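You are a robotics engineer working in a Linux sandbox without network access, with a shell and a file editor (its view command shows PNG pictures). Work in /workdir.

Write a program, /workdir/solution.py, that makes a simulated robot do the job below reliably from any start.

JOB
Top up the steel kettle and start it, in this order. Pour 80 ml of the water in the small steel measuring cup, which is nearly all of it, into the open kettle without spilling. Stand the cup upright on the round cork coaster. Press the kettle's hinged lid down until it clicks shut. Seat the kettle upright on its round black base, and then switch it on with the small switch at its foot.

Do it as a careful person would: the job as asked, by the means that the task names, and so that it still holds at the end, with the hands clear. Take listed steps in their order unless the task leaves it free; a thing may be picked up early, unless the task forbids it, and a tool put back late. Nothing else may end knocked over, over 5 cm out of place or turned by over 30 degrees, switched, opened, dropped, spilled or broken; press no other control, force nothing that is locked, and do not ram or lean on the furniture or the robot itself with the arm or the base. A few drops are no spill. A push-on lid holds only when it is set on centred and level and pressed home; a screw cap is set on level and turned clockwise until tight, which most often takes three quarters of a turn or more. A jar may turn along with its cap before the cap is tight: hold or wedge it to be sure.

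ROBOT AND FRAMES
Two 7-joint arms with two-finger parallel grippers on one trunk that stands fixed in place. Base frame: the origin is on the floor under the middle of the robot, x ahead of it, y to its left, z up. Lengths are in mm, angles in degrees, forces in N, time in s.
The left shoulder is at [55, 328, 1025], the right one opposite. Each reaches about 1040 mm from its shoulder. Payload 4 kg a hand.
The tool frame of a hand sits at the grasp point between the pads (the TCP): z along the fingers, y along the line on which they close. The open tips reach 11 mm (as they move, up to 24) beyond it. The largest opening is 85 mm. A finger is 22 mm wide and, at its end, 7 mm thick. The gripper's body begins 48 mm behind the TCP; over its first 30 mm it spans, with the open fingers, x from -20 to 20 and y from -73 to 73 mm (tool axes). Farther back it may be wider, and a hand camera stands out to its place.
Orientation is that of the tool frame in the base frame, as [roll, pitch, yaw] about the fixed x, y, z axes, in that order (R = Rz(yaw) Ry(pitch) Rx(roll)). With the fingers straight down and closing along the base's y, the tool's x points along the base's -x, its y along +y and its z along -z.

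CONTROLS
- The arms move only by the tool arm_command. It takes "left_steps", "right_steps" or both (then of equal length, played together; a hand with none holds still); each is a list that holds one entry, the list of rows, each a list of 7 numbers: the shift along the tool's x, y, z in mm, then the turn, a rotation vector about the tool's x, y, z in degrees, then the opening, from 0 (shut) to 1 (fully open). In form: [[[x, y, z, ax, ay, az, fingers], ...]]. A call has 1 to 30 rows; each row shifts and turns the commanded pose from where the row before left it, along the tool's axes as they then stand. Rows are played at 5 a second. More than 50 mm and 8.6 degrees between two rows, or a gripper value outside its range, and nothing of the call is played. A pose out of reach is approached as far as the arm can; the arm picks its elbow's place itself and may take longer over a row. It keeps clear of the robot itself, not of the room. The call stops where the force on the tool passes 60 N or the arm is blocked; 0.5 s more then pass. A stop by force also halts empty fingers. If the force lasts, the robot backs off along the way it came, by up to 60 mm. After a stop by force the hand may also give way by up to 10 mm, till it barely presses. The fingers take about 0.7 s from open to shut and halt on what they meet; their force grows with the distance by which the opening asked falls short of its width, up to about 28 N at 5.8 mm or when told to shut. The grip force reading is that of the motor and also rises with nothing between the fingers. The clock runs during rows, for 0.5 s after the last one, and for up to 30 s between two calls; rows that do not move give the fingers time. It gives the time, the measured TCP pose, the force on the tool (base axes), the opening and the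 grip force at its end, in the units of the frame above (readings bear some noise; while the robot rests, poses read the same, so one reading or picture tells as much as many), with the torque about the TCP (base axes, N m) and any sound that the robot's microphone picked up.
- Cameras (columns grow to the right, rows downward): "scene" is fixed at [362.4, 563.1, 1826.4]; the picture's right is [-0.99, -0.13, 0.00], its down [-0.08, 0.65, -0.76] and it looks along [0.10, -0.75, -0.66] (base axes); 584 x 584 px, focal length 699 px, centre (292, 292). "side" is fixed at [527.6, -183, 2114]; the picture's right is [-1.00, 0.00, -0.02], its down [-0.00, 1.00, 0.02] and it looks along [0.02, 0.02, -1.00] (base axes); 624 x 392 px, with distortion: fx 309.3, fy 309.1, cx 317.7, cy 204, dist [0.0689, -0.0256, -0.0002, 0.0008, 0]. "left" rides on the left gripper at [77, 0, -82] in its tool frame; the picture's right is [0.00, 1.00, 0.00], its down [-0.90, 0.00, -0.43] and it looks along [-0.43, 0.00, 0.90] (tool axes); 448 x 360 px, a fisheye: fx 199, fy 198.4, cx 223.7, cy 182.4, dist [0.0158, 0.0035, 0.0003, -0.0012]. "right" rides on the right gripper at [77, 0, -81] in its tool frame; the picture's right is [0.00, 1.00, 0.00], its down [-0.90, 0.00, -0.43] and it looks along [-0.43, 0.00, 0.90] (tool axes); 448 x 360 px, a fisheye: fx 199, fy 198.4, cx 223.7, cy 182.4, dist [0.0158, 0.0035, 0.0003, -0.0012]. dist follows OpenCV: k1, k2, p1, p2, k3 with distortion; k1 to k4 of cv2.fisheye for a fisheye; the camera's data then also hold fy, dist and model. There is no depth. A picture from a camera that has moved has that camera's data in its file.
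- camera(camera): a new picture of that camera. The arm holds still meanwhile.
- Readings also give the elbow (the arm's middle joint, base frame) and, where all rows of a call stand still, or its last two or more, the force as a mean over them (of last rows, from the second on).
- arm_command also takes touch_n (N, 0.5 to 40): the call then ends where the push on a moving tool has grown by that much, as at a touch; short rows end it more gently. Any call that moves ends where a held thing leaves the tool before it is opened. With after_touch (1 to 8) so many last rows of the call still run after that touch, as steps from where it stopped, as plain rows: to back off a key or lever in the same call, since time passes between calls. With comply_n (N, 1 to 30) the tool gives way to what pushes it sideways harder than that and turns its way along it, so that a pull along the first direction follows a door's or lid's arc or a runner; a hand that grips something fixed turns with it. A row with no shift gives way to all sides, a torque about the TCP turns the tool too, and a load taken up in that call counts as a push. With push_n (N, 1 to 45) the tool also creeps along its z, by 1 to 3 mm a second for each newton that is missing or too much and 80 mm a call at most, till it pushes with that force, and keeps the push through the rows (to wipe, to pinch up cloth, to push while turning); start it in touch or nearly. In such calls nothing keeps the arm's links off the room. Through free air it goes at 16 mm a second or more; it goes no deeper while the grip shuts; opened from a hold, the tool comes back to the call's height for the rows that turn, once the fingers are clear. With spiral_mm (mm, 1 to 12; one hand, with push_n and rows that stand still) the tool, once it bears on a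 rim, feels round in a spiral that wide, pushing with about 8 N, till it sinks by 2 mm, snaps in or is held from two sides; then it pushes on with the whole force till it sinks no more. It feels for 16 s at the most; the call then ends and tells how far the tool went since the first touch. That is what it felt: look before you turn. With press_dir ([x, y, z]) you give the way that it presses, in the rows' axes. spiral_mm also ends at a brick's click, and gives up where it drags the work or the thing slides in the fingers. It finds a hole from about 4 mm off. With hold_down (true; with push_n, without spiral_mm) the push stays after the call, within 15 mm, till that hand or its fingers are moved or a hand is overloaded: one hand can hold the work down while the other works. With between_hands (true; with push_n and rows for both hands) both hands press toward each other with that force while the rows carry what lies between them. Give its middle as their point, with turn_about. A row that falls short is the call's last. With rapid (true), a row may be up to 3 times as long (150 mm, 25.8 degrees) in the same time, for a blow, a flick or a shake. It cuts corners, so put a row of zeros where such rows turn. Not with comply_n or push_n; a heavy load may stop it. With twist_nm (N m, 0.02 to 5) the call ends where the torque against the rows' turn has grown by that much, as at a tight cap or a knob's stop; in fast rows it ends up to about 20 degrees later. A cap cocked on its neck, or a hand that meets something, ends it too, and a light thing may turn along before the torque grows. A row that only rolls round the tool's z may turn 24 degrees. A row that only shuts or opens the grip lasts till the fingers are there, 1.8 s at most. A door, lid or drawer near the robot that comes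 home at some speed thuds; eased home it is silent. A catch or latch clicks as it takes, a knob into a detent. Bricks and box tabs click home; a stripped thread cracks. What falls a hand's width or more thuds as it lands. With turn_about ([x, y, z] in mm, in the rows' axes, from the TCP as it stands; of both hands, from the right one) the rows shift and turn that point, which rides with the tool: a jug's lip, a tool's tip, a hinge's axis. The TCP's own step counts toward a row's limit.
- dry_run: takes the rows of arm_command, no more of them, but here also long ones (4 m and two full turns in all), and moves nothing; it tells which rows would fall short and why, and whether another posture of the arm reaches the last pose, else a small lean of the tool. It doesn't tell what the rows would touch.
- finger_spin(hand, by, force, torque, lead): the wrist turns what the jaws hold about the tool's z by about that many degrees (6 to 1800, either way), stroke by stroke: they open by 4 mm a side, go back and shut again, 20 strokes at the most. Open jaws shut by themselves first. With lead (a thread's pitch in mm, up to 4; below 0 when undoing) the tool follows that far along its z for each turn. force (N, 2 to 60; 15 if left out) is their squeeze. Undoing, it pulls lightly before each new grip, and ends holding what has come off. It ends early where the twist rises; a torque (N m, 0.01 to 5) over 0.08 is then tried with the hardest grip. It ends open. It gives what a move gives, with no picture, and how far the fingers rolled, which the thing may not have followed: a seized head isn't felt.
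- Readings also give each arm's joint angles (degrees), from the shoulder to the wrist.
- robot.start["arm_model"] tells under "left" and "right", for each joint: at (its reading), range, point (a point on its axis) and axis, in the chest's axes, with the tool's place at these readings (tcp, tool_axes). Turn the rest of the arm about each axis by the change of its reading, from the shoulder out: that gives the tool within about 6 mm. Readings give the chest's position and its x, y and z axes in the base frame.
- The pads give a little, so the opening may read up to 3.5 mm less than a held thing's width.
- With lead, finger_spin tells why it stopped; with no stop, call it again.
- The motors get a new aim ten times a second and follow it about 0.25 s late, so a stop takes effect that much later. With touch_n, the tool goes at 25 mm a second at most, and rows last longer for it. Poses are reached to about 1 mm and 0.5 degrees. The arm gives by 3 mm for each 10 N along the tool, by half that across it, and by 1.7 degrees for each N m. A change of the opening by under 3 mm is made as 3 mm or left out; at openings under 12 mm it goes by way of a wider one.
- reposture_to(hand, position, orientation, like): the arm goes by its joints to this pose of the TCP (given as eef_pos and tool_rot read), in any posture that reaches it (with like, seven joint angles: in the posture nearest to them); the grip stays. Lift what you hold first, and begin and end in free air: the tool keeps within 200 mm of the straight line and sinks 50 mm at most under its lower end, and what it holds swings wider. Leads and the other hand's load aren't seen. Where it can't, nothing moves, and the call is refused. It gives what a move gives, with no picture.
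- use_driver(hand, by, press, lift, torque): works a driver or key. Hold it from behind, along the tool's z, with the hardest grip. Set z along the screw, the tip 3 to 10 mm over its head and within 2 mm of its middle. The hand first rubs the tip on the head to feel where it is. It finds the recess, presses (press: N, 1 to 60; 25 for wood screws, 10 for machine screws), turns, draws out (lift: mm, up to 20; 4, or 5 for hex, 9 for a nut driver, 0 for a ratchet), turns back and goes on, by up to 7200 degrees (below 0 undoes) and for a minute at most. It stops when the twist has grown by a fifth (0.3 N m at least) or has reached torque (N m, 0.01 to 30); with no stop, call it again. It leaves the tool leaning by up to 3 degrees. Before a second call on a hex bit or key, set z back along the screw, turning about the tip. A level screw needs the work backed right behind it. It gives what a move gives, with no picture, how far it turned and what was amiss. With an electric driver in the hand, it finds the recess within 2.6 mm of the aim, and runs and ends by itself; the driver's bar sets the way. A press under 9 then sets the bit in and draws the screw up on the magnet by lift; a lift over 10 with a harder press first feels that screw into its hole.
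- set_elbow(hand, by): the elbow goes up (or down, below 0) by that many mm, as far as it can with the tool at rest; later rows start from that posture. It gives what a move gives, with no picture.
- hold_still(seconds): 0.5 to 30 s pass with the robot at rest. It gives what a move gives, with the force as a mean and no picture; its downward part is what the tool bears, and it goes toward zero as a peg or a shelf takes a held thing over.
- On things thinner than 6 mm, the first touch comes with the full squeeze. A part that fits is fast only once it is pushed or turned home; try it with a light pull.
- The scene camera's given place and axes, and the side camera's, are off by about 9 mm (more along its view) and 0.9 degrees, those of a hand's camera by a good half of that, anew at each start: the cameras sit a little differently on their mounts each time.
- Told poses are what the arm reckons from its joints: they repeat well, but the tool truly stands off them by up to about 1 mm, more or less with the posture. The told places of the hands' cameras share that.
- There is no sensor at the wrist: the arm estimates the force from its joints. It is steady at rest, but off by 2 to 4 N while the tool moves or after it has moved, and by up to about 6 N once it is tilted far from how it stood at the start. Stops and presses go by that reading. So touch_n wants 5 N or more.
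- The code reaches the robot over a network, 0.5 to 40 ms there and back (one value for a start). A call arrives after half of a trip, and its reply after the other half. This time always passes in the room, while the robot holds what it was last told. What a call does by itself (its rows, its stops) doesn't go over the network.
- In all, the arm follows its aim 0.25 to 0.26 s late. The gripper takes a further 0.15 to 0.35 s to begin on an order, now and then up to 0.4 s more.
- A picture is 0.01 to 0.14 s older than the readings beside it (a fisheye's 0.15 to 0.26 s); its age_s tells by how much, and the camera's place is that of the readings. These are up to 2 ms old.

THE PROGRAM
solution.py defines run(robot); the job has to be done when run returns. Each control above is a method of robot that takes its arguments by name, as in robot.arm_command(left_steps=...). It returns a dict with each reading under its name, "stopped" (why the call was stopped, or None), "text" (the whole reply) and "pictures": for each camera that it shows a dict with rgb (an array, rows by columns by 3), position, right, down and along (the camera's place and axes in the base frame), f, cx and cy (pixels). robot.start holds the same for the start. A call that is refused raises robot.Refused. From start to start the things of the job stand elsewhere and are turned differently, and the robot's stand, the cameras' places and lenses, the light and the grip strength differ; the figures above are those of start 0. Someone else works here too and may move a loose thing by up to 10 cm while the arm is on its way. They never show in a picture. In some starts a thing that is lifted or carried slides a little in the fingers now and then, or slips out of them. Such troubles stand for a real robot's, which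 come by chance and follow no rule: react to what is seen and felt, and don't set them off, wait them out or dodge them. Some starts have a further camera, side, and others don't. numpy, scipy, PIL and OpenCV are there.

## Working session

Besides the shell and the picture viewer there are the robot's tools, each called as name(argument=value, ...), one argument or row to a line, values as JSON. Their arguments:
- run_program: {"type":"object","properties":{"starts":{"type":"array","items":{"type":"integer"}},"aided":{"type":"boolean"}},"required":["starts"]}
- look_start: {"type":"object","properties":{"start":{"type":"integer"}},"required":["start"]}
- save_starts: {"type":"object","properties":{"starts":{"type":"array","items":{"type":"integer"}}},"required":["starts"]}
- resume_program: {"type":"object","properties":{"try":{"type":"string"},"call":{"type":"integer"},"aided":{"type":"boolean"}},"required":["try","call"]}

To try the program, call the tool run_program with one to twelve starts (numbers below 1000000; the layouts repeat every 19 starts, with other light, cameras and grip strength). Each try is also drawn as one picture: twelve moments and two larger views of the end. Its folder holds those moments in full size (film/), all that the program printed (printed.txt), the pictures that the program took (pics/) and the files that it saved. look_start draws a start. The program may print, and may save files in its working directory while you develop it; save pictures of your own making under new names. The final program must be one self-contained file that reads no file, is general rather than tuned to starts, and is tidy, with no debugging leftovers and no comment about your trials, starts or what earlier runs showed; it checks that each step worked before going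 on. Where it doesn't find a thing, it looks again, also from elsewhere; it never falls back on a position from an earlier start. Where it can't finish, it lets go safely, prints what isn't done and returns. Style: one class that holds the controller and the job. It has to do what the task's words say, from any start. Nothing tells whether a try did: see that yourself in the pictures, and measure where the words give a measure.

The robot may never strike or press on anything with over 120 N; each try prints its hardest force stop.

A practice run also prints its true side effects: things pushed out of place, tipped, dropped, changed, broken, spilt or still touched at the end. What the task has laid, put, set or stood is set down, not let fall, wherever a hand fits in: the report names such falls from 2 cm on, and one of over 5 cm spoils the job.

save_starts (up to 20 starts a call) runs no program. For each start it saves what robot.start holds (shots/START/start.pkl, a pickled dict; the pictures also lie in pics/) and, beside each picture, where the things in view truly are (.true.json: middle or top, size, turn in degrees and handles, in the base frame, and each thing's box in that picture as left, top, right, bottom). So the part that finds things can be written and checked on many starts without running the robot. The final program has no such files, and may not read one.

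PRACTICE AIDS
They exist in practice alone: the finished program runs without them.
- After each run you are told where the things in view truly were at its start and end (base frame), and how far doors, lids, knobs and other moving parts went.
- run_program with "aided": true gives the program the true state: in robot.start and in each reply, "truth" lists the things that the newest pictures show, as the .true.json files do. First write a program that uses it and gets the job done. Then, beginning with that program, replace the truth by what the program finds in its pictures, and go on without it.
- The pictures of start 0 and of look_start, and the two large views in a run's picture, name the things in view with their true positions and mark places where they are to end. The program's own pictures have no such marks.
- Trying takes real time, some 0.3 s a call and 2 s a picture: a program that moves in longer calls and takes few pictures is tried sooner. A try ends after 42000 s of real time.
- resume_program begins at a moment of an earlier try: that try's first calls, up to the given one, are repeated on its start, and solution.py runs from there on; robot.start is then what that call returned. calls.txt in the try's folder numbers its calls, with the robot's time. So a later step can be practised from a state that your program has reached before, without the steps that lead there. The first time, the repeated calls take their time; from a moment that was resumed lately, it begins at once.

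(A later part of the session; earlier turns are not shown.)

```bash
cd /workdir; cat dev/q/1_head.py dev/q/2_motion.py dev/q/3_plan.py
```

```text
"""Top up the kettle from the measuring cup, shut it, seat it on its base and switch it on.

Lengths are in mm and angles in degrees. A place is six numbers: a point, the azimuth of a thing's
handle, a tilt and the heading of that tilt. A pose is a 4 x 4 transform.
"""
from contextlib import suppress
from itertools import combinations

import cv2
import numpy as np
from numpy.linalg import inv, norm
from scipy.interpolate import CubicSpline
from scipy.optimize import least_squares
from scipy.spatial.transform import Rotation

UP = np.array([0.0, 0.0, 1.0])
DOWN = np.diag([1.0, -1.0, -1.0, 1.0])  # turns an upright frame into a hand that points down


def heading(degrees):
    angle = np.radians(degrees)
    return np.stack([np.cos(angle), np.sin(angle), np.zeros_like(angle)], -1)


def wrap(degrees):
    return (degrees + 180.0) % 360.0 - 180.0


def place(point, azimuth=0.0, tilt=0.0, toward=0.0):
    point = np.asarray(point, float)
    parts = np.broadcast_arrays(point[..., 0], point[..., 1], point[..., 2], azimuth, tilt, toward)
    return np.stack(parts, -1)


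def upright(pose):
    """The place of a pose, without its tilt."""
    return place(pose[:3, 3], np.degrees(np.arctan2(pose[1, 0], pose[0, 0])) % 360)


def matrix(places):
    """The poses of any array of places."""
    flat = places.reshape(-1, 6)
    angles = np.column_stack([flat[:, 5], flat[:, 4], flat[:, 3] - flat[:, 5]])
    result = np.tile(np.eye(4), (len(flat), 1, 1))
    result[:, :3, :3] = Rotation.from_euler("ZYZ", angles, degrees=True).as_matrix()
    result[:, :3, 3] = flat[:, :3]
    return result.reshape(places.shape[:-1] + (4, 4))


def frame(*args):
    return matrix(place(*args))


def displaced(changes):
    """The poses that are shifted by three numbers and turned by a rotation vector of three more."""
    result = frame(changes[..., :3])
    result[..., :3, :3] = Rotation.from_rotvec(changes[..., 3:], degrees=True).as_matrix()
    return result


def displacement(pose):
    return np.r_[pose[:3, 3], Rotation.from_matrix(pose[:3, :3]).as_rotvec(degrees=True)]


def beyond(change, noise):
    """A measured change, with as much of it left out as may be mere noise."""
    return change ** 3 / (change ** 2 + np.square(noise))


def apply(pose, points):
    return points @ np.swapaxes(pose[..., :3, :3], -1, -2) + pose[..., None, :3, 3]


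def project(view, points):
    """The pixels at which a fisheye view shows points."""
    pose = view["pose"].astype(np.float32)
    x, y, z = np.moveaxis((np.float32(points) - pose[:3, 3]) @ pose[:3, :3], -1, 0)
    off = np.hypot(x, y) + 1e-6
    angle = np.minimum(np.arctan2(off, z), 1.6)
    scale = angle / off * np.polyval(np.float32([*view["dist"][::-1], 1]), angle * angle)
    return np.stack([view["cx"] + view["f"] * scale * x, view["cy"] + view["fy"] * scale * y], -1)


def sample(image, pixels):
    """An image's values at any array of pixels; zero outside it."""
    flat = np.float32(pixels).reshape(-1, 2)
    rows = np.pad(flat, ((0, -len(flat) % 1024), (0, 0))).reshape(-1, 1024, 2)
    values = cv2.remap(image, rows, None, cv2.INTER_LINEAR).reshape(-1, *image.shape[2:])
    return values[:len(flat)].reshape(pixels.shape[:-1] + image.shape[2:])


def stroke(points, outward, thick=0.0, side=0, dark=True):
    """Samples of an outline, a row each: point, tangent, outward way, half thickness, side, darkness.

    With side 1 a sample shows only from outside, with -1 only from inside. A dark outline is
    darker within than without; any other may be either."""
    columns = [points, np.gradient(points, axis=0), outward, np.reshape(thick, (-1, 1)), [side], [dark]]
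    return np.float32(np.hstack([np.broadcast_to(c, (len(points), np.shape(c)[-1])) for c in columns]))


def ring(radius, height, arc=(0, 360), **look):
    outward = heading(np.arange(arc[0] + 5, arc[1], 10))
    return stroke(radius * outward + height * UP, outward, **look)


def rod(corners):
    """Both flanks of a dark rod that runs through corners given as x, z and half its thickness."""
    reach = np.r_[0, np.cumsum(norm(np.diff(corners, axis=0), axis=1))]
    x, z, thick = CubicSpline(reach, corners)(np.arange(0, reach[-1], 7)).T
    points = np.column_stack([x, 0 * x, z])
    return np.vstack([stroke(points[::way], 0 * UP, thick[::way]) for way in (1, -1)])


def strip(start, end, half, height, **look):
    """Both edges of a level strip along x."""
    along = np.outer(np.arange(start, end, 5), heading(0)) + height * UP
    return np.vstack([stroke(along + half * heading(a), heading(a), **look) for a in (90, -90)])


def moved(pose, outline):
    turned = outline[:, :9].reshape(-1, 3, 3) @ pose[:3, :3].T + np.outer([1, 0, 0], pose[:3, 3])
    return np.float32(np.hstack([turned.reshape(-1, 9), outline[:, 9:]]))


class KettleJob:
    """The left hand pours and puts the cup away; the right one shuts, seats and starts the kettle."""

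    COUNTER = 914.0
    EDGE = 404.0  # from the counter's front edge to the blender, by which the other fixtures are reckoned
    ATTEMPTS = 10
    REST = np.array([0.0, -33.0, 0.0, 97.0, 0.0, 72.0, 0.0])
    SURVEY = np.array([REST, [8, -10, 0, 74, 0, 82, -60], [33, -12, 0, 76, 0, 85, 50]])
    TIP = frame(24 * UP) @ DOWN  # the tool's pose when its shut fingertips are at a place

    # Balls (x, y, z, radius) that cover the hand behind its fingers, in the tool frame.
    HAND = np.array([[0, 40, -62, 24], [0, -40, -62, 24], [0, 0, -105, 44], [0, 0, -160, 45],
                     [0, 0, -230, 47], [80, 0, -92, 26], [48, 0, -125, 26], [52, 0, -180, 34],
                     [52, 0, -235, 34], [-42, 0, -130, 28]], float)

    # A thing's x runs along its handle. The cup's origin is amid its rim, any other under its foot.
    CUP_POINTS = np.array([27 * heading(a) + z * UP for a in range(0, 360, 45) for z in (-12, -40)]
                          + [[95, 0, -2], [115, 0, -2]])
    KETTLE_POINTS = np.array([r * heading(a) + z * UP for a in range(0, 360, 30) for r, z in ((66, 12), (52, 184))]
                             + [113 * heading(-60) + 24 * UP, [127, 0, 70], [122, 0, 155]])
    CUP_RIM = ring(39.7, 0, dark=False)
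    LID = ring(56, 197, (-140, 140), thick=3.3)
    RAISED_LID = moved(frame((60, 0, 197), 0, 84.5) @ frame((-60, 0, -197)), LID)
    MOUTH = np.vstack([ring(55.3, 195, (30, 150)), ring(55.3, 195, (210, 330))])
    FITTINGS = np.vstack([rod([(68, 177.5, 12), (92, 177.7, 11.5), (111.5, 172, 11.3), (122, 152, 11.2),
                               (124, 114, 10.7), (126.4, 78, 10.3), (121, 55.5, 10), (106, 45.5, 10),
                               (82, 39, 10.5)]), moved(frame(0 * UP, -60), strip(100, 125, 13, 22))])
    # For each thing: the round part of its outline, and the other parts.
    OUTLINES = {"cup": [CUP_RIM, strip(48, 120, 8.7, -2, dark=False)],
                "open kettle": [MOUTH, RAISED_LID, FITTINGS],
                "kettle": [LID, FITTINGS],
                "base": [np.vstack([ring(90, 20, side=-1), ring(89, 0, side=1)])],
                "coaster": [ring(48, 2)],
                "blender": [ring(57, 165, dark=False)]}
    LEAST_MATCH = {"cup": 0.2, "kettle": 0.21, "base": 0.22, "coaster": 0.22, "blender": 0.16}

    def __init__(self, robot):
        self.robot = robot
        self.reading = robot.start
        self.random = np.random.default_rng(0)
        self.opening = {"left": 85.0, "right": 85.0}
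        self.aim, self.mount, self.correction = {}, {}, {}
        for self.hand in self.opening:
            self.aim[self.hand] = self.pose()
            self.mount[self.hand] = inv(self.pose()) @ self.viewpoint(robot.start["pictures"][self.hand])
            self.correction[self.hand] = np.eye(4)
        self.where, self.solids = {}, {}
        self.grip = None  # the tool's pose within the thing that it takes
        self.entry = None  # the same, rolled so that a finger is free to pass the loop of the kettle's handle
        self.trail = []  # the tool's poses since it took that thing
        self.lid_open, self.fill = True, None
        self.heard = ""
        self.surveys = self.done = 0

    # ---------------------------------------------------------------- controls

    def call(self, control, **arguments):
        self.reading = {**self.reading, **getattr(self.robot, control)(**arguments)}
        self.heard += self.reading["text"].partition("heard")[2]
        return self.reading

    def read(self, name):
        return np.array(self.reading[f"{self.hand}_{name}"], float)

    def pose(self):
        result = frame(self.read("eef_pos"))
        result[:3, :3] = Rotation.from_euler("xyz", self.read("tool_rot"), degrees=True).as_matrix()
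        return result

    def play(self, poses, speed=150.0, turning=35.0, **feel):
        """Moves the tool through poses at mm/s and deg/s; tells whether it went without a stop."""
        goals, rows = np.reshape(poses, (-1, 4, 4)), []
        for now, goal in zip([self.aim[self.hand], *goals], goals):
            shift, turn = np.split(displacement(inv(now) @ goal), 2)
            count = int(5 * max(norm(shift) / speed, norm(turn) / turning)) + 1
            for _ in range(count):
                rows.append([*(shift / count), *(turn / count), self.opening[self.hand] / 85])
                shift = Rotation.from_rotvec(-turn / count, degrees=True).apply(shift)
        stopped = any(self.call("arm_command", **{self.hand + "_steps": [part.tolist()]}, **feel)["stopped"]
                      for part in np.array_split(np.array(rows), (len(rows) + 29) // 30))
        end = self.aim[self.hand] = self.pose() if stopped else goals[-1]
        if self.trail:
            passed = np.abs((goals - end)[:, :3] * [100, 100, 100, 1]).sum((1, 2)).argmin()
            self.trail += [*goals[:passed], end]
        return not stopped

    def move(self, poses, speed=150.0, turning=35.0, **feel):
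        """Moves the tool through poses, to the last of which it has to get."""
        if not self.play(poses, speed, turning, **feel):
            raise RuntimeError(self.reading["stopped"])
        if norm(self.read("eef_pos") - self.aim[self.hand][:3, 3]) > 15:
            self.aim[self.hand] = self.pose()
            raise RuntimeError("the arm fell short of its goal")

    def shift(self, offset, speed=100.0, **feel):
        self.move(frame(offset) @ self.aim[self.hand], speed, **feel)

    def lower(self, depth, force):
        """Goes slowly down until the tool, or what it holds, bears on something with that force."""
        self.play(frame(-depth * UP) @ self.aim[self.hand], 9, touch_n=force)

    def follow(self, places, speed=120.0, turning=30.0, **feel):
        """Moves the thing that the tool holds, or is about to take, through places."""
        poses = matrix(self.between(places, speed / 5, turning / 5)) @ self.grip
        self.move(poses, min(speed * 2, 240), min(turning * 2, 42), **feel)

    def fingers(self, opening):
        self.opening[self.hand] = opening
        if not any(self.play(self.aim[self.hand]) for _ in range(3)):
            raise RuntimeError("the fingers were stopped")

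    def holding(self):
        """Tells whether the fingers squeeze something, or the kettle's weight hangs on them."""
        opening = self.opening[self.hand]
        squeezing = self.read("grip_width") > max(opening + 1.5, 10) and self.read("finger_force") > 6
        return squeezing or (opening > 0 and self.read("wrist_force")[2] < -7)

    def take(self, opening=0):
        self.fingers(opening)
        self.trail = [self.aim[self.hand]]
        if opening == 0 and not self.holding():
            raise RuntimeError("the fingers missed the handle")

    def release(self):
        """Opens the fingers and takes them off the handle: straight up, or first out of the kettle's loop."""
        self.trail = []
        if self.opening[self.hand] == 0:
            self.fingers(45)
        else:
            self.fingers(70)
            kettle = self.held()
            kettle[2] = self.where["kettle"][2]
            entry = matrix(kettle) @ self.entry
            self.move([entry, entry @ frame(-60 * UP)], 30, 15, touch_n=15)
        self.shift(70 * UP, touch_n=10)

    def let_go(self):
        """Carries what the hand holds back along its way, sets it down there and draws the hand back."""
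        trail, self.trail = self.trail, []
        if trail and self.holding():
            self.play([self.aim[self.hand], *trail[:0:-1]], 60, 15)
            self.lower(self.read("eef_pos")[2] - trail[0][2, 3] + 2, 10)
        if trail:
            with suppress(RuntimeError):
                return self.release()
        if self.read("eef_pos")[2] < self.COUNTER + 260:
            self.move(self.aim[self.hand] @ frame(-55 * UP), 40)
            self.shift(60 * UP, touch_n=10)

    def reposture(self, posture):
        goal = self.forward(posture)[0]
        angles = Rotation.from_matrix(goal[:3, :3]).as_euler("xyz", degrees=True)
        self.call("reposture_to", hand=self.hand, position=goal[:3, 3].tolist(),
                  orientation=angles.tolist(), like=posture.tolist())
        self.aim[self.hand] = self.pose()
        if self.reading["stopped"]:
            raise RuntimeError(self.reading["stopped"])

    def swing(self, posture):
        """Goes straight through joint space, in stages short enough to leave the way no choice."""
        start = self.read("joint angles")
        for stage in np.linspace(start, posture, int(np.abs(posture - start).max() / 60) + 2)[1:]:
            self.reposture(stage)

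    def detour(self, start, end):
        """The best posture to pass between two others, and how much more strained that way is than its ends."""
        share, pull = self.random.uniform(size=(2, 500, 7))
        middles = start + share * (end - start)
        middles += (self.REST + self.random.normal(0, 20, (500, 7)) - middles) * pull * np.linspace(0, 1.5, 500)[:, None]
        middles[:2] = (start + end) / 2, self.REST
        ways = np.hstack([np.linspace(start, middles, 25, axis=1), np.linspace(middles, end, 25, axis=1)])
        strain = self.strain(ways) - self.strain(np.array([[start, end]]))
        best = np.argmin(strain + np.abs(np.diff(ways, axis=1)).max(2).sum(1) / 500 + 0.05 * (np.arange(500) > 0))
        return middles[best], strain[best]

    def travel(self, posture):
        """Takes the empty hand to a posture. Where no way is clear, it draws up and back first."""
        for _ in range(4):
            middle, strain = self.detour(self.read("joint angles"), posture)
            if strain < 0.5:
                self.swing(middle)
                self.swing(posture)
                return
            self.play(frame(35 * UP) @ self.pose() @ frame(-35 * UP), touch_n=20)
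        raise RuntimeError("no clear way was found for the arm")

    def rest(self):
        if np.abs(self.read("joint angles") - self.REST).max() > 5:
            self.travel(self.REST)

    def use(self, hand):
        """Makes this the working hand, and puts the other one to rest."""
        if hand != self.hand:
            self.rest()
        self.hand = hand
        side = -330 if hand == "left" else 330
        self.block("resting hand", (-240, side - 80, 1240), (350, side + 80, 1600))
        self.block("resting arm", (-240, side - 60, 0), (130, side + 60, 1600))

    # ---------------------------------------------------------------- planning

    def forward(self, postures):
        """The tool's pose and each joint's point and axis, for any array of postures."""
        model, chest = self.robot.start["arm_model"][self.hand], np.array(self.robot.start["chest position"])
        angles = np.radians(postures - model["at"])[..., None, None]
        turn, offset = np.eye(3), np.zeros(postures.shape[:-1] + (3,))
        points, axes = [], []
        for i, (pivot, axis) in enumerate(zip(model["point"] + chest, np.array(model["axis"]))):
            points.append(turn @ pivot + offset)
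            axes.append(turn @ axis + 0 * offset)
            cross, angle = np.cross(np.eye(3), axis / norm(axis)), angles[..., i, :, :]
            turn = turn @ (np.eye(3) + np.sin(angle) * cross + (1 - np.cos(angle)) * (cross @ cross))
            offset = points[-1] - turn @ pivot
        pose = np.tile(np.eye(4), postures.shape[:-1] + (1, 1))
        pose[..., :3, :3] = turn @ np.transpose(model["tool_axes"])
        pose[..., :3, 3] = turn @ (model["tcp"] + chest) + offset
        return pose, np.stack(points, -2), np.stack(axes, -2)

    def track(self, postures, goals, rounds):
        """Draws postures to goal poses with the least joint motion, as the arm itself does."""
        for _ in range(rounds):
            pose, points, axes = self.forward(postures)
            twist = Rotation.from_matrix(goals[:, :3, :3] @ pose[:, :3, :3].swapaxes(1, 2)).as_rotvec()
            error = np.hstack([(goals[:, :3, 3] - pose[:, :3, 3]) / 1000, twist])
            lever = np.concatenate([np.cross(axes, (pose[:, None, :3, 3] - points) / 1000), axes], 2)
            step = lever @ np.linalg.solve(lever.swapaxes(1, 2) @ lever + 2e-5 * np.eye(6), error[..., None])
            step = np.degrees(step[..., 0])
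            postures = postures + step / np.maximum(1, np.abs(step).max(1, keepdims=True) / 35)
        return postures

    def block(self, name, low, high, within=np.eye(4), round_=False):
        """Enters a box, or the upright cylinder inside it, as something to keep clear of."""
        low, high = np.array(low, float), np.array(high, float)
        self.solids[name] = (inv(within @ frame((low + high) / 2)), (high - low) / 2, round_)

    def gaps(self, postures, touched=(), load=None, without=()):
        """The least gap to each solid along each row of postures.

        The fingers and the load (centres of balls in the tool frame) may meet the solids touched."""
        pose, points, _ = self.forward(postures)
        arm = [points[..., a, :] * (1 - s) + points[..., b, :] * s
               for a, b, s in ((1, 3, 0.6), (1, 3, 1.0), (3, 5, 0.35), (3, 5, 0.7), (3, 5, 1.0))]
        spread = self.opening[self.hand] / 2
        balls = np.vstack([self.HAND, [[0, side * (spread + out), z, size] for side in (-1, 1)
                                       for out, z, size in ((0, 12, 12), (8, -12, 14), (12, -36, 17))]])
        parts = [np.stack(arm, -2), apply(pose, balls[:, :3])]
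        radii = np.r_[[50.0] * len(arm), balls[:, 3]]
        if load is not None:
            parts.append(apply(pose, load[:, None]))
            radii = np.r_[radii, [12.0] * load.shape[1]]
        centres = np.concatenate(parts, -2).astype(np.float32)
        result = {}
        for name, (inverse, half, round_) in self.solids.items():
            if name.startswith(without):
                continue
            count = len(arm) + len(self.HAND) if name in touched else len(radii)
            inverse, half = inverse.astype(np.float32), half.astype(np.float32)
            x, y, z = np.abs(inverse[:3, :3] @ centres[..., :count, :].reshape(-1, 3).T + inverse[:3, 3:])
            out = [np.hypot(x, y) - half[0], z - half[2]] if round_ else [x - half[0], y - half[1], z - half[2]]
            gap = np.sqrt(sum(np.maximum(part, 0) ** 2 for part in out)) + np.minimum(np.max(out, 0), 0)
            result[name] = (gap.reshape(len(postures), -1, count) - radii[:count]).min((1, 2))
        return result

    def strain(self, postures, touched=(), load=None, without=()):
        """A cost for each row of postures that grows steeply as it meets a solid or a joint's limit."""
        low, high = np.transpose(self.robot.start["arm_model"][self.hand]["range"])
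        spare = np.minimum(postures - low, high - postures).min(1)
        spare[:, 3] = np.minimum(spare[:, 3], postures[..., 3].min(1) - 12)
        gaps = self.gaps(postures, touched, load, without)
        slack = np.column_stack([spare / 5] + [gap / 12 for gap in gaps.values()])
        return np.where(slack > 0, np.exp(-np.abs(slack)), 1 - 3 * slack).sum(1)

    @staticmethod
    def between(places, stride=45.0, turn=15.0):
        """Fills in a list of places, or of arrays of them, at even strides."""
        places = np.broadcast_arrays(*places)
        result = [places[0]]
        for start, end in zip(places, places[1:]):
            change = np.abs(end - start)
            count = max(norm(change[..., :3], axis=-1).max() / stride, change[..., 3:5].max() / turn)
            result.extend(np.linspace(start, end, int(count) + 2)[1:])
        return np.stack(result, -2)

    def plan(self, route, ranges, touched=(), load=None, without=(), from_here=False):
        """Searches the ranges of a route's free choices, and the posture to begin it in.

        route(*choices) gives places, the tool's pose within them and a cost of its own;
        load holds points within those places. Returns the choices and the first posture."""
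        low, high = np.array(ranges, float).T
        choices = self.random.uniform(low, high, (800, len(low)))
        seeds = self.random.uniform([-80, -3, -80, 97, -90, -38, -175], [80, 37, 80, 97, 90, 122, 175], (800, 7))
        for spread in (0.15, 0.08, 0.04, 0.0):
            places, grip, cost = route(*choices.T)
            grip = np.broadcast_to(grip, (len(choices), 4, 4))
            poses = matrix(self.between(places) + np.zeros((len(choices), 1, 1))) @ grip[:, None]
            if from_here:
                postures = [self.track(np.tile(self.read("joint angles"), (len(choices), 1)), poses[:, 0], 2)]
            else:
                postures = [wrap(self.track(seeds, poses[:, 0], 14))]
                cost = cost + self.strain(np.linspace(self.REST, postures[0], 24, axis=1))
            for goals in poses.swapaxes(0, 1)[1:]:
                postures.append(self.track(postures[-1], goals, 2))
            postures = np.stack(postures, 1)
            carried = None if load is None else apply(inv(grip), load)
            miss = np.abs(self.forward(postures)[0] - poses)[..., :3, :] * [60, 60, 60, 1]
            travel = np.abs(np.diff(postures, axis=1)).sum((1, 2)) + np.abs(postures[:, 0] - self.REST).sum(1)
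            cost = cost + self.strain(postures, touched, carried, without) + miss.max((1, 2, 3)) / 10 + travel / 3000
            parents = np.repeat(np.argsort(cost)[:20], 12)
            noise = self.random.normal(0, spread, (len(parents), len(low) + 7))
            noise[::12] = 0
            choices = np.clip(choices[parents] + noise[:, 7:] * (high - low), low, high)
            seeds = postures[parents, 0] + noise[:, :7] * 150
        if cost.min() > 4:
            raise RuntimeError("no clear way was found")
        return choices[0], seeds[0]
```

```bash
cd /workdir; cat dev/q/4_sight.py dev/q/5_things.py
```

```text
    # ---------------------------------------------------------------- cameras

    @staticmethod
    def viewpoint(picture):
        result = np.eye(4)
        result[:3] = np.column_stack([picture[key] for key in ("right", "down", "along", "position")])
        return result

    def look(self, hand=None):
        hand = hand or self.hand
        return self.view(self.call("camera", camera=hand)["pictures"][hand], hand)

    def view(self, picture, hand):
        """A picture with its camera's true pose and the pixels that neither lens rim nor fingers hide."""
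        view = dict(picture, hand=hand, told=self.viewpoint(picture), edges={})
        view["pose"] = view["told"] @ self.correction[hand]
        rows, columns = np.indices(picture["rgb"].shape[:2])
        free = np.uint8(np.hypot(columns - view["cx"], rows - view["cy"]) < 1.08 * view["f"])
        wide = self.reading[hand + "_grip_width"] / 2
        tip = 12 + 13 * np.sqrt(max(0.0, 1 - (wide / 44) ** 2))
        within = dict(view, pose=self.mount[hand] @ self.correction[hand])
        for side in (-1, 1):
            for box in (((-12, wide - 1, tip - 40), (12, wide + 9, tip + 1)),
                        ((-15, wide + 1, tip - 62), (15, wide + 30, tip - 36)),
                        ((-21, 0, -60), (21, 58, -42 + (tip - 12) / 2))):
                corners = np.stack(np.meshgrid(*np.linspace(*box, 3).T), -1).reshape(-1, 3) * [1, side, 1]
                cv2.fillConvexPoly(free, cv2.convexHull(np.int32(project(within, corners))), 0)
        view["free"] = cv2.erode(free, np.ones((5, 5)), borderValue=0)
        return view

    def calibrate(self, views):
        """Finds how the camera really sits on its mount: the counter's grain must agree in all views."""
        grid = np.stack(np.meshgrid(np.arange(280, 1000, 2.0), np.arange(-800, 800, 2.0), self.COUNTER), -1)[:, :, 0]
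        plans, pairs = [], []
        for view in views:
            pixels = project(view, grid)
            grey = sample(cv2.cvtColor(view["rgb"], cv2.COLOR_RGB2GRAY).astype(np.float32), pixels)
            grain = cv2.GaussianBlur(grey, None, 1) - cv2.GaussianBlur(grey, None, 5)
            grain /= np.sqrt(cv2.GaussianBlur(grain ** 2, None, 8) + 4)
            plans.append((view, np.uint8(np.clip(128 + 45 * grain, 0, 255)),
                          cv2.erode(sample(view["free"], pixels), np.ones((19, 19)))))
        for (one, first, free), (other, second, also) in combinations(plans, 2):
            spots = cv2.goodFeaturesToTrack(first, 700, 0.03, 7, mask=free & also)
            if spots is None:
                continue
            found, kept, misfit = cv2.calcOpticalFlowPyrLK(first, second, spots, None, winSize=(19, 19), maxLevel=2)
            good = ((kept > 0) & (misfit < 18))[:, 0] & (np.abs(found - spots).max((1, 2)) < 16)
            pairs.append([(view["told"], apply(inv(view["pose"]), sample(grid, where[good])[:, 0]))
                          for view, where in ((one, spots), (other, found)) if good.any()])

        def on_counter(pose, rays):
            rays = rays @ pose[:3, :3].T
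            return pose[:2, 3] + rays[:, :2] * (self.COUNTER - pose[2, 3]) / rays[:, 2:]

        def mismatch(change):
            turned = displaced(change)
            ends = [[on_counter(told @ turned, rays) for told, rays in pair] for pair in pairs if pair]
            return np.concatenate([(one - other).ravel() for one, other in ends] + [change * [0.2, 0.2, 0.2, 2, 2, 2]])

        change = np.zeros(6)
        for scale in (5.0, 1.0):
            change = least_squares(mismatch, change, loss="cauchy", f_scale=scale).x
        self.correction[views[0]["hand"]] = displaced(change)
        for view in views:
            view["pose"] = view["told"] @ displaced(change)

    # ---------------------------------------------------------------- outlines

    def edges(self, view, blur, tint):
        """The way of a view's edges at each pixel: with their sign, without it, and whether it is free."""
        if (blur, tint) not in view["edges"]:
            red, green, blue = cv2.split(view["rgb"].astype(np.float32))
            shade = 400 * (blue - red) / (red + green + blue + 60) if tint else (red + green + blue) / 3
            dy, dx = np.gradient(cv2.GaussianBlur(shade, None, 0.5 + blur / 4))
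            slope = (dx + 1j * dy) / (np.hypot(dx, dy) + 9) * view["free"]
            field = np.dstack([slope.real, slope.imag, (slope ** 2).real, (slope ** 2).imag, view["free"]])
            view["edges"][blur, tint] = cv2.GaussianBlur(field.astype(np.float32), None, blur)
        return view["edges"][blur, tint]

    def trace(self, view, outline, poses):
        """Where an outline lies in a view for each pose, its normals there, and what of it shows."""
        points, tangents, outward, (thick, side, _) = outline[:, :3], outline[:, 3:6], outline[:, 6:9], outline[:, 9:].T
        eyes = inv(poses) @ view["pose"]
        rays = points - np.float32(eyes[:, None, :3, 3])
        flank = np.cross(tangents, rays)
        flank *= (np.copysign(1, np.einsum("nmk,mk->nm", flank, outward) + 1e-6)
                  / np.sqrt(np.einsum("nmk,nmk->nm", flank, flank)))[..., None]
        rays += thick[:, None] * flank
        turn, camera = np.float32(eyes[:, :3, :3]), dict(view, pose=np.eye(4))
        pixels = project(camera, rays @ turn)
        normals = (project(camera, (rays + flank) @ turn) - pixels) @ np.complex64([1, 1j])
        return pixels, normals / (np.abs(normals) + 1e-6), side * np.einsum("nmk,mk->nm", rays, outward) <= 0

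    def match(self, views, outline, poses, blur=0.7, tint=False):
        """For each pose, how well the views' edges follow an outline (about 0.5 at best), and how much shows."""
        total, seen = 0, 0
        for view in views:
            pixels, normals, shows = self.trace(view, outline, poses)
            field = sample(self.edges(view, blur, tint), pixels)
            normals = np.where(outline[:, 11], normals, normals ** 2)
            field[..., :2] = np.where(outline[:, 11:], field[..., :2], field[..., 2:4])
            total += (shows * (field[..., 0] * normals.real + field[..., 1] * normals.imag)).sum(1)
            seen += (shows * field[..., 4]).sum(1)
        return np.array([total, seen]) / (len(outline) * len(views))

    def fit(self, views, outline, guess, spread, tint=False):
        """The best pose near a guess, and its match. spread holds mm along and degrees about its axes."""
        best = np.zeros((1, 6))
        for blur in (3, 3, 3, 1.5, 1.5, 1.5, 1.5, 0.7, 0.7, 0.7, 0.7):
            steps = self.random.normal(0, 1, (400, 6)) * np.exp(-self.random.uniform(0, 5 - blur, (400, 6)))
            tries = np.resize(best, steps.shape)
            tries += steps + (tries - self.random.permutation(tries)) * self.random.uniform(-1, 1, (400, 1))
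            tries[:len(best)] = best
            poses = guess @ displaced(tries * spread)
            scores, seen = self.match(views, outline, poses, blur, tint)
            order = np.argsort(0.002 * (tries ** 2).sum(1) - scores)
            best = tries[order[:20]]
        return poses[order[0]], (scores / (0.3 + 0.7 * seen))[order[0]]

    # ---------------------------------------------------------------- finding things

    def parts(self, name):
        return self.OUTLINES["open kettle" if name == "kettle" and self.lid_open else name]

    def handle(self, views, poses):
        """For each pose of the cup, how plainly its handle shows: even across, and unlike both its sides."""
        rows, total = np.stack(np.meshgrid(np.arange(48, 120, 3), [-12, -4, 4, 12], -2), -1), 0
        for view in views:
            pixels = project(view, apply(poses, rows.reshape(-1, 3))).reshape(len(poses), 4, -1, 2)
            colours = sample(cv2.cvtColor(np.float32(view["rgb"] / 255), cv2.COLOR_RGB2Lab), pixels)
            steps = norm(np.diff(colours, axis=1) * np.float32([1, 3, 3]), axis=-1)
            left, across, right = (steps / (steps + 3.2) * sample(view["free"], pixels).min(1)[:, None]).mean(2).T
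            total += np.minimum(left, right) - across
        return total / len(views)

    def search(self, views, name, middle, reach):
        """Looks for a thing within reach of a place, first by its round part or as it was turned there."""
        outline, tint = np.vstack(self.parts(name)), name == "coaster"
        blur, count = (1.5, 60) if len(views) > 1 else (3, 20)

        def extra(poses):
            return self.handle(views, poses) if name == "cup" else np.zeros(len(poses))

        grid = np.stack(np.meshgrid(*[np.arange(-far, far, 3.5) for far in reach], 0), -1)[:, :, 0] + middle[:3]
        spots, poses = [], frame(grid.reshape(-1, 3), middle[3])
        for part in [self.parts(name)[0][::2]] + [outline[::3]] * (name in self.where):
            scores = self.match(views, part, poses, blur, tint)[0].reshape(grid.shape[:2])
            peaks = scores >= cv2.dilate(scores, np.ones((5, 5)))
            spots.extend(grid[peaks][np.argsort(-scores[peaks])[:count]])
        poses = frame(np.array(spots)[:, None], np.arange(0, 360, 3.0))
        scores = np.array([self.match(views, outline, turns, blur, tint)[0] + extra(turns) for turns in poses])
        guesses = [matrix(middle)] + [poses[i, scores[i].argmax()] for i in np.argsort(-scores.max(1))[:4]]
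        poses, scores = map(np.array, zip(*[self.fit(views, outline, guess, (6, 6, 0, 0, 0, 5), tint)
                                            for guess in guesses]))
        best = np.argmax(self.match(views, outline, poses, 0.7, tint)[0] + extra(poses) + [0.02, 0, 0, 0, 0])
        return poses[best], (scores + extra(poses))[best]

    def note(self, name, spot):
        """Notes where a thing is, and keeps the arms clear of it."""
        self.where[name], within = spot, matrix(spot)
        if name == "cup":
            self.block("cup", (-39, -39, -52), (39, 39, 0), within, True)
            self.block("cup handle", (39, -9, -4), (126, 9, 0), within)
        elif name == "kettle":
            self.block("kettle foot", (-78, -78, 0), (78, 78, 90), within, True)
            self.block("kettle", (-69, -69, 0), (69, 69, 196), within, True)
            self.block("kettle handle", (60, -12, 25), (139, 12, 192), within)
            hinge = within @ frame((62, 0, 199), 0, 82 * self.lid_open)
            self.block("kettle lid", (-118, -60, -8), (2, 60, 20), hinge, True)
        elif name == "blender":
            (x, y, top), far = spot[:3], 2000.0
            self.block("counter", (x - self.EDGE, -far, 0), (far, far, top))
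            self.block("left appliances", (x - 109, y - 109, 0), (far, far, top + 170))
            self.block("right appliances", (x - 64, -far, 0), (far, y - 326, top + 200))
            self.block("far left", (x - 354, y + 590, 0), (far, far, top + 100))
            self.block("corner", (-far, -far, 0), (far, y - 516, top + 375))
            self.block("wall cabinets", (x - 164, -far, top + 630), (far, far, 3000))
            self.block("mast", (-200, -110, 0), (110, 110, 3000))

    def spot(self, views, name):
        """Looks for a thing near its last place in each of the views; gives how far it moved, if seen."""
        before = self.where[name]
        pose, score = max((self.search([view], name, before, (130, 130)) for view in views), key=lambda found: found[1])
        if score < self.LEAST_MATCH[name]:
            return None
        self.note(name, upright(pose))
        return norm(pose[:2, 3] - before[:2])

    def survey(self):
        """Looks over the counter from three sides with each hand, and from new sides each time."""
        views = []
        for hand in ("left", "right"):
            self.use(hand)
            self.rest()
            for posture in self.SURVEY:
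                other = self.random.uniform(-1, 1, 7) * [15, 0, 0, 0, 0, 0, 30] * bool(self.surveys)
                self.swing(posture + other)
                views.append(self.look())
            if not self.where:
                self.calibrate(views[-3:])
        self.surveys += 1
        for name in ("kettle", "cup", "coaster", "base", "blender"):
            height = self.where[name][2] if name in self.where else self.COUNTER + 52 * (name == "cup")
            middle, reach = place((600, -80, height)), (360, 520)
            if name == "blender":
                middle, reach = self.where["base"] + place((-26, 201, 0)), (70, 70)
            pose, score = self.search(views, name, middle, reach)
            if score > self.LEAST_MATCH[name]:
                self.note(name, upright(pose))
            elif name not in self.where:
                raise RuntimeError(f"the {name} is not in sight")

    def still_there(self, view, name):
        """Tells whether a view shows a thing at its noted place, and refines that place."""
        before = matrix(self.where[name])
        outline = self.CUP_RIM if name == "cup" else np.vstack(self.parts(name))
        pose, score = self.fit([view], outline, before, (5, 5, 0, 0, 0, 0 if name == "cup" else 2.5))
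        change = displacement(inv(before) @ pose)
        if score < self.LEAST_MATCH[name] or norm(change) > 15:
            return False
        self.note(name, upright(before @ displaced(beyond(change, 7))))
        return True

    def locate(self, name):
        """Looks at a thing from close by. Follows it if it has been moved, and searches anew if it is gone.

        One view shows too little of the cup's handle, so a cup that has been moved is always searched anew."""
        for attempt in range(4):
            hand, here = self.hand, self.where[name]
            height, distance, tilt, toward = {"cup": (0, 170, (0, 15), (0, 360)),
                                              "base": (17, 330, (10, 25), (120, 240)),
                                              "kettle": (196, 270, (12, 30), here[3] + np.array([-50, 20]))}[name]
            grip = frame(distance * UP, 0, 16) @ frame(0 * UP, -90) @ DOWN @ inv(self.mount[hand])
            self.travel(self.plan(lambda *angles: ([place(here[:3] + height * UP, *angles)], grip, 0),
                                  [(-120, 120) if name == "cup" else (-70, 70), tilt, toward])[1])
            view = self.look()
            change = None if name == "cup" else self.spot([view], name)
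            if self.still_there(view, name) if name == "cup" else change is not None and change < 35:
                return self.where[name]
            if name == "cup" or (change is None and attempt):
                self.survey()
                self.use(hand)
        raise RuntimeError(f"the {name} is not in sight")

    def watch(self, name):
        """Looks for a thing with both hands' cameras as they stand; gives how far it has moved."""
        change = self.spot([self.look("left"), self.look("right")], name)
        if change is None:
            raise RuntimeError(f"the {name} is not where it was")
        return change

    def confirm(self, name):
        """Makes sure, with the hand close to a thing, that it is still there. Gives its place and the view."""
        view = self.look()
        if not self.still_there(view, name):
            if name == "kettle":
                self.spot([view], name)
            raise RuntimeError(f"the {name} has been moved")
        return self.where[name], view

    def held(self):
        return upright(self.aim[self.hand] @ inv(self.grip))

    def check_grip(self, most_lean=180.0):
        """Sees how the cup now sits in the fingers, and allows for it from here on. Gives the view.

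        If the hand would have to lean more than most_lean to level it, the cup is left to droop."""
        view, pivot = self.look(), self.grip[:3, 3]
        expected = self.pose() @ inv(self.grip) @ frame(pivot)
        outline = moved(frame(-pivot), np.vstack(self.parts("cup")))
        pose, score = self.fit([view], outline, expected, (5, 2, 4, 1, 8, 1.5))
        if score < 0.17 or not self.holding():
            raise RuntimeError("the cup has slipped")
        slide = displaced(beyond(displacement(inv(expected) @ pose), (6, 6, 5, 4, 3, 4)))
        grip = inv(slide) @ frame(-pivot) @ self.grip
        self.grip = frame(pivot, 0, min(0.0, most_lean - np.degrees(np.arccos(-grip[2, 2])))) @ grip
        return view

    def water(self, view, cup):
        """The millilitres in the upright cup, by the height at which its far wall turns blue."""
        pose, _ = self.fit([view], self.CUP_RIM, matrix(cup), (4, 4, 3, 0, 0, 0))
        depths = np.arange(6, 40, 0.25)[:, None, None]
        wall = heading(np.linspace(140, 220, 60)) * (38 - depths / 6.5) - depths * UP
        red, green, blue = sample(np.float32(view["rgb"]), project(view, apply(pose, wall))).T
        tint = ((blue + green - 2 * red) / (red + green + blue + 1)).mean(0)
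        rise = np.gradient(cv2.GaussianBlur(tint[:, None], None, 3)[:, 0])
        return 90 + 3.7 * (24.3 - depths.flat[rise.argmax()]) if rise.max() > 0.002 else 0.0

    def lid_is_up(self, views):
        kettle = matrix(self.where["kettle"])[None]
        return max(self.match([view], self.RAISED_LID, kettle, 1.5)[0, 0] for view in views) > 0.15

    def lamp_is_lit(self):
        """Tells whether there is a bright dot amid the switch's dark pad."""
        view, kettle = self.look(), self.where["kettle"]
        dots = np.stack(np.meshgrid(np.arange(98, 128), np.arange(-14, 15), 18), -1).reshape(-1, 1, 3)
        points = dots + np.vstack([0 * UP, 8 * heading(np.arange(0, 360, 30))])
        shade = sample(np.float32(view["rgb"][..., 2]), project(view, apply(frame(kettle[:3], kettle[3] - 60), points)))
        return (shade[:, 0] - shade[:, 1:].max(1)).max() > 70
```

```bash
cd /workdir; cat dev/q/6_job.py
```

```text
    # ---------------------------------------------------------------- the cup

    TILTS, KEPT = [88, 85, 80, 74, 68, 60], [1, 2.3, 5.8, 11, 18.5, 30]
    POUR_RANGES = [(50, 170), (70, 130), (0, 8), (20, 140)]

    @staticmethod
    def cup_grip(lean, radius, camera=180):
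        return frame(np.multiply.outer(radius, heading(0)) - 2 * UP, camera, lean) @ DOWN

    def descend_on(self, name, height):
        """Lowers the open fingers round a thing's handle, once it is seen to be there."""
        spot, _ = self.confirm(name)
        self.follow([spot + place(height * UP), spot], touch_n=12)
        return spot

    def turn_cup(self):
        """Turns the cup where it stands, so that its handle points to the left hand."""
        self.use("right")
        cup = self.locate("cup")
        self.fingers(45)

        def route(azimuth, way, camera, lean, x, y):
            azimuth = cup[3] + wrap(azimuth - cup[3])
            azimuth = azimuth - 360 * np.sign(azimuth - cup[3]) * (way > 0.8)
            turned = place(cup[:3] + np.stack([x, y, 0 * x], -1), azimuth)
            cost = (lean / 30) ** 2 + ((azimuth % 360 - 95) / 60) ** 2 + (x ** 2 + y ** 2) / 80 ** 2
            return ([cup + place(75 * UP), cup, turned, turned + place(75 * UP)],
                    self.cup_grip(lean, 66, 180 * np.round(camera)), cost)

        choices, posture = self.plan(route, [(75, 125), (0, 1), (0, 1), (-15, 15), (0, 30), (0, 80)],
                                     ("counter",), self.CUP_POINTS, "cup")
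        (_, _, turned, _), self.grip, _ = route(*choices)
        self.travel(posture)
        down = self.descend_on("cup", 75)
        down[3] = cup[3] + wrap(down[3] - cup[3])
        self.take()
        self.follow([down, down + place(2 * UP), turned + place(2 * UP), turned], 50, 25)
        self.note("cup", turned)
        self.release()

    @staticmethod
    def tipped(kettle, azimuth, toward, aside, tilt):
        """The cup's place when it is tipped by tilt with its lip over the kettle's opening.

        While the wall is steep the water clings to it and falls backward, so the lip leads the middle.
        The level cup passes high enough to clear the rim even if it droops in the fingers."""
        lean = np.radians(tilt)
        lip = kettle[:3] + 20 * min(np.cos(lean), 0.7) * heading(toward) - np.multiply.outer(aside, heading(kettle[3]))
        lip = lip + UP * (196 + np.interp(tilt, [0, 40, 60, 78], [120, 66, 48, 30]))
        return place(lip - 39 * (np.cos(lean) * heading(toward) - np.sin(lean) * UP), azimuth, tilt, toward)

    def pouring_way(self, cup, azimuth, lip, aside, side):
        """From where the cup is, up beside the kettle, level to over its opening, and tipping."""
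        kettle, toward = self.where["kettle"], azimuth + lip
        tipping = [self.tipped(kettle, azimuth, toward, aside, tilt) for tilt in (0, 40, 85)]
        beside = kettle[:3] + 150 * heading(side)
        beside[..., 2] = tipping[0][..., 2]
        above = cup[:3] + UP * max(0.0, self.COUNTER + 110 - cup[2])
        return [place(cup[:3], cup[3], 0, toward), place(above, cup[3], 0, toward),
                place(beside, azimuth, 0, toward)] + tipping

    def take_cup(self):
        """Lifts the cup by its handle with the left hand, and gives two readings of the water in it."""
        if abs(wrap(self.where["cup"][3] - 115)) > 70:
            self.turn_cup()
        self.use("left")
        self.fingers(85)
        cup = self.locate("cup")
        self.watch("kettle")
        self.fingers(45)

        def route(lean, *pour):
            way = self.pouring_way(cup, *pour)
            return [way[1]] + way, self.cup_grip(lean, 72), ((lean - 58) / 30) ** 2

        try:
            (lean, *_), posture = self.plan(route, [(40, 64)] + self.POUR_RANGES, ("counter",), self.CUP_POINTS, "cup")
        except RuntimeError:
            self.turn_cup()
            raise
        self.grip = self.cup_grip(lean, 72)
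        self.travel(posture)
        cup = self.descend_on("cup", 58)
        standing = self.water(self.confirm("cup")[1], cup)
        self.take()
        self.follow([cup, cup + place(15 * UP)], 40)
        self.call("hold_still", seconds=1.5)
        return [standing, self.water(self.check_grip(), self.held())]

    def pour(self):
        readings = self.take_cup()
        for _ in range(4):
            cup = self.held()
            choices, _ = self.plan(lambda *pour: (self.pouring_way(cup, *pour), self.grip, 0), self.POUR_RANGES,
                                   ("counter",), self.CUP_POINTS, "cup", from_here=True)
            way = self.pouring_way(cup, *choices)
            self.follow(way[:3], 80, 20)
            self.call("hold_still", seconds=1.5)
            readings.append(self.water(self.check_grip(), self.held()))
            if self.watch("kettle") < 10:
                break
        else:
            raise RuntimeError("the kettle does not stay in its place")
        self.fill = self.fill or np.median(readings)
        steps, (azimuth, lip, aside, _) = len(self.trail), choices
        # The cup keeps as much as lies below its lip. A little more than 80 ml is let out, so that none lacks.
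        last = np.interp(self.fill - 84, self.KEPT, self.TILTS)

        def tip(start, end, turning):
            tilts = np.linspace(start, end, int(abs(end - start) / 8) + 2)
            self.follow([self.tipped(self.where["kettle"], azimuth, azimuth + lip, aside, tilt) for tilt in tilts],
                        turning=turning)

        self.follow(way[2:4], 80, 20)
        tip(0, 20, 15)
        self.check_grip()
        if self.watch("kettle") > 12 or not self.lid_is_up([self.look("left"), self.look("right")]):
            raise RuntimeError("the kettle is not open under the cup")
        tip(20, last, 6)
        self.call("hold_still", seconds=4)
        tip(last, 0, 20)
        self.follow([way[3], way[2]], 80, 20)
        del self.trail[steps:]
        if self.water(self.check_grip(), self.held()) > self.fill - 60:
            raise RuntimeError("the water is still in the cup")

    def put_cup(self):
        if not self.trail:
            self.survey()
            self.take_cup()
        self.check_grip(most_lean=66)
        self.watch("coaster")
        for _ in range(4):
            cup = self.held()

            def route(azimuth):
                down = place(self.where["coaster"][:3] + 57 * UP, azimuth)
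                above = down + place(70 * UP)
                return [cup, above + place(110 * heading(azimuth - 90)), above, down], self.grip, 0

            choices, _ = self.plan(route, [(50, 180)], ("counter",), self.CUP_POINTS, "cup", from_here=True)
            self.follow(route(*choices)[0][:2])
            self.check_grip(most_lean=66)
            if self.watch("coaster") < 15:
                break
        _, beside, above, down = route(*choices)[0]
        self.follow([beside, above, down + place(8 * UP)], 80)
        self.lower(10, 6)
        self.note("cup", down)
        self.release()
        self.fingers(85)
        cup = self.locate("cup")
        self.spot([self.look("right")], "coaster")
        if norm(cup[:2] - self.where["coaster"][:2]) > 14:
            raise RuntimeError("the cup is not amid the coaster")

    # ---------------------------------------------------------------- the kettle

    def press(self, forces):
        """Presses straight down with growing force until something clicks."""
        before = len(self.heard)
        for force in forces:
            if "click" not in self.heard[before:]:
                self.lower(30, force)

    def shut_lid(self):
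        """Pushes the lid over from behind with the shut fingers, and presses on its knob."""
        self.use("right")
        self.fingers(85)
        kettle = self.locate("kettle")
        self.fingers(0)

        def route(roll, lean, steep, side):
            kettle = self.where["kettle"]
            spots = [(115, 335, lean), (100, 297, lean), (12, 292, lean), (0, 275, steep), (-13, 240, steep)]
            way = [place(kettle[:3] + r * heading(kettle[3]) + z * UP, toward + side + 180 + roll, tilt, toward + side)
                   for r, z, tilt in spots]
            return way, self.TIP, (steep / 30) ** 2 + (side / 60) ** 2

        toward, before = kettle[3], len(self.heard)
        choices, posture = self.plan(route, [(-20, 20), (35, 55), (5, 35), (-45, 45)], ("kettle lid",))
        self.travel(posture)
        self.confirm("kettle")
        way, self.grip, _ = route(*choices)
        self.follow(way[:2], 80)
        self.follow(way[1:3], 40)
        self.follow(way[2:], 80)
        self.press((20, 32, 40))
        self.shift(60 * UP)
        self.lid_open = False
        self.note("kettle", self.where["kettle"])
        self.fingers(85)
        self.locate("kettle")
        self.lid_open = self.lid_is_up([self.look()])
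        self.note("kettle", self.where["kettle"])
        if self.lid_open or "click" not in self.heard[before:]:
            raise RuntimeError("the lid has not clicked shut")

    def turn_kettle(self, kettle, azimuth):
        """Turns the kettle on the counter until its handle has that azimuth, and draws it nearer if need be."""
        self.fingers(55)

        def route(lean, pull):
            turned = place(kettle[:3] - np.multiply.outer(pull, heading(0)), kettle[3] + wrap(azimuth - kettle[3]))
            return ([kettle + place(70 * UP), kettle, turned, turned + place(70 * UP)],
                    frame((98, 0, 182), 180, lean) @ DOWN, (lean / 60) ** 2 + (pull / 80) ** 2)

        room = np.clip(kettle[0] - 80 - (self.where["blender"][0] - self.EDGE), 0, 100)
        choices, posture = self.plan(route, [(-15, 40), (0, room)], ("counter",), self.KETTLE_POINTS, "kettle")
        (_, _, turned, _), self.grip, _ = route(*choices)
        self.travel(posture)
        down = self.descend_on("kettle", 70)
        down[3] = kettle[3] + wrap(down[3] - kettle[3])
        self.take()
        self.follow([down, turned], turning=20)
        self.note("kettle", turned)
        self.release()
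        self.fingers(85)

    @staticmethod
    def kettle_grip(rise, spot=(123, 0, 124), roll=42):
        """From the side across the handle: one finger hooks high into its loop, the other props it from outside."""
        return frame(spot) @ frame(0 * UP, 0, rise, 90) @ frame(0 * UP, roll, 90, -90) @ DOWN

    def carrying_way(self, first, rise, last, early, high, ahead):
        """In to the handle at its first azimuth, up, turning on the way to before the base, over it and down."""
        standing, seat = self.where["kettle"], self.where["base"][:3] + 16 * UP
        unturned = np.abs(wrap(first - standing[3])) < 15
        kettle, grip = place(standing[:3], np.where(unturned, standing[3], first)), self.kettle_grip(rise)
        before = kettle + place(-55 * (matrix(kettle) @ grip)[..., :3, 2])
        top, front = seat + np.multiply.outer(high, UP), np.multiply.outer(ahead, heading(180))
        way = [before + place(110 * UP), before, kettle, place(top * UP + kettle[..., :3] * (1 - UP), kettle[..., 3]),
               place(top + front, kettle[..., 3] + (last - kettle[..., 3]) * early), place(top + front * 0.6, last),
               place(seat + 35 * UP, last), place(seat, last)]
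        return way, grip, 0.4 * ~unturned + rise / 15 + ((last - 222) / 20) ** 2 + (high / 200) ** 2

    def take_kettle(self):
        """Hooks the right hand into the handle, which it turns first if need be. Gives the way to the base."""
        self.fingers(85)
        self.locate("base")
        self.spot([self.look()], "blender")
        for _ in range(3):
            kettle = self.locate("kettle")
            near = norm(kettle[:2] - self.where["base"][:2]) < 60
            ranges = [(210, 305), (-1, 20), (208, 232), (0, 1)] + ([(35, 36), (0, 1)] if near else [(35, 180), (80, 200)])
            self.fingers(70)
            choices, posture = self.plan(self.carrying_way, ranges, ("counter",), self.KETTLE_POINTS, "kettle")
            (above, before, first, *_), hooked, _ = self.carrying_way(*choices)
            if first[3] == kettle[3]:
                break
            self.turn_kettle(kettle, first[3])
        else:
            raise RuntimeError("the kettle does not turn")
        self.grip = self.entry = self.kettle_grip(choices[1], (124, 0, 114), 58)
        self.travel(posture)
        self.follow([above, before], touch_n=15)
        choices[0] = self.confirm("kettle")[0][3]
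        _, before, *way = self.carrying_way(*choices)[0]
        self.follow([before, way[0]], 60, touch_n=15)
        self.grip = hooked
        self.move(matrix(way[0]) @ hooked, 30, 15)
        self.take(58)
        return way

    def seat_kettle(self):
        self.use("right")
        standing, *way, seat = self.take_kettle()
        lifted = standing + place(25 * UP)
        self.follow([standing, lifted], 15)
        if not self.holding():
            raise RuntimeError("the kettle has not come up with the hand")
        self.follow([lifted] + way, 60, 20)
        if not self.holding():
            raise RuntimeError("the kettle has slipped")
        self.lower(45, 11)
        if self.held()[2] > seat[2] + 14:
            self.shift(20 * UP, 30)
            raise RuntimeError("the kettle does not sink onto its base")
        self.note("kettle", seat)
        self.release()
        self.fingers(85)
        if norm(self.locate("kettle")[:2] - seat[:2]) > 10:
            raise RuntimeError("the kettle does not sit amid its base")

    def switch_on(self):
        self.use("right")
        kettle = self.where["kettle"]
        self.fingers(0)

        def route(roll, lean, side):
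            toward, pad = kettle[3] - 60 + side, kettle[:3] + 115 * heading(kettle[3] - 60) + 26 * UP
            away = 90 * frame(0 * UP, 0, lean, toward)[..., :3, 2]
            way = [place(pad + offset, toward + 180 + roll, lean, toward) for offset in (away + 14 * UP, 14 * UP, -10 * UP)]
            return way, self.TIP, ((lean - 35) / 40) ** 2

        choices, posture = self.plan(route, [(-180, 180), (15, 55), (-30, 40)], ("counter",))
        (clear, over, _), self.grip, _ = route(*choices)
        self.travel(posture)
        for forces in ((8, 16, 26), (30, 40)):
            self.confirm("kettle")
            self.follow([clear, over], 60)
            self.press(forces)
            self.follow([over, clear], 60)
            if self.lamp_is_lit():
                return
        self.done -= 1  # the switch holds only while the kettle is seated
        raise RuntimeError("the switch's lamp is not lit")

    # ---------------------------------------------------------------- the job

    def unfold(self):
        """Takes both hands up and back from the counter, then to rest."""
        for self.hand in ("left", "right"):
            x, _, z = self.read("eef_pos")
            raised = frame((1260 - z) * UP) @ self.pose()
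            self.play([raised, frame((300 - x, 0, 0)) @ raised], 100)
            self.reposture(self.REST)

    def run(self):
        steps = [(self.unfold, "raise the arms"), (self.survey, "find the things"),
                 (self.pour, "pour 80 ml into the kettle"), (self.put_cup, "stand the cup on the coaster"),
                 (self.shut_lid, "shut the lid"), (self.seat_kettle, "seat the kettle on its base"),
                 (self.switch_on, "switch the kettle on"), (self.rest, "take the hand clear")]
        troubles, setbacks = (RuntimeError, self.robot.Refused), []
        while len(setbacks) < self.ATTEMPTS:
            try:
                if self.done > 1 and setbacks[-2:] == [self.done] * 2:
                    self.survey()
                while self.done < len(steps):
                    steps[self.done][0]()
                    self.done += 1
                return
            except troubles as trouble:
                print(f"Could not {steps[self.done][1]} yet: {trouble}")
                setbacks.append(self.done)
                with suppress(*troubles):
                    self.let_go()
                if steps[self.done][0] == self.pour and "thud" in self.heard:
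                    print("The cup has fallen, and its water is lost.")
                    break
        with suppress(*troubles):
            self.rest()
        print("Not done:", "; ".join(words for _, words in steps[self.done:]))


def run(robot):
    KettleJob(robot).run()
```

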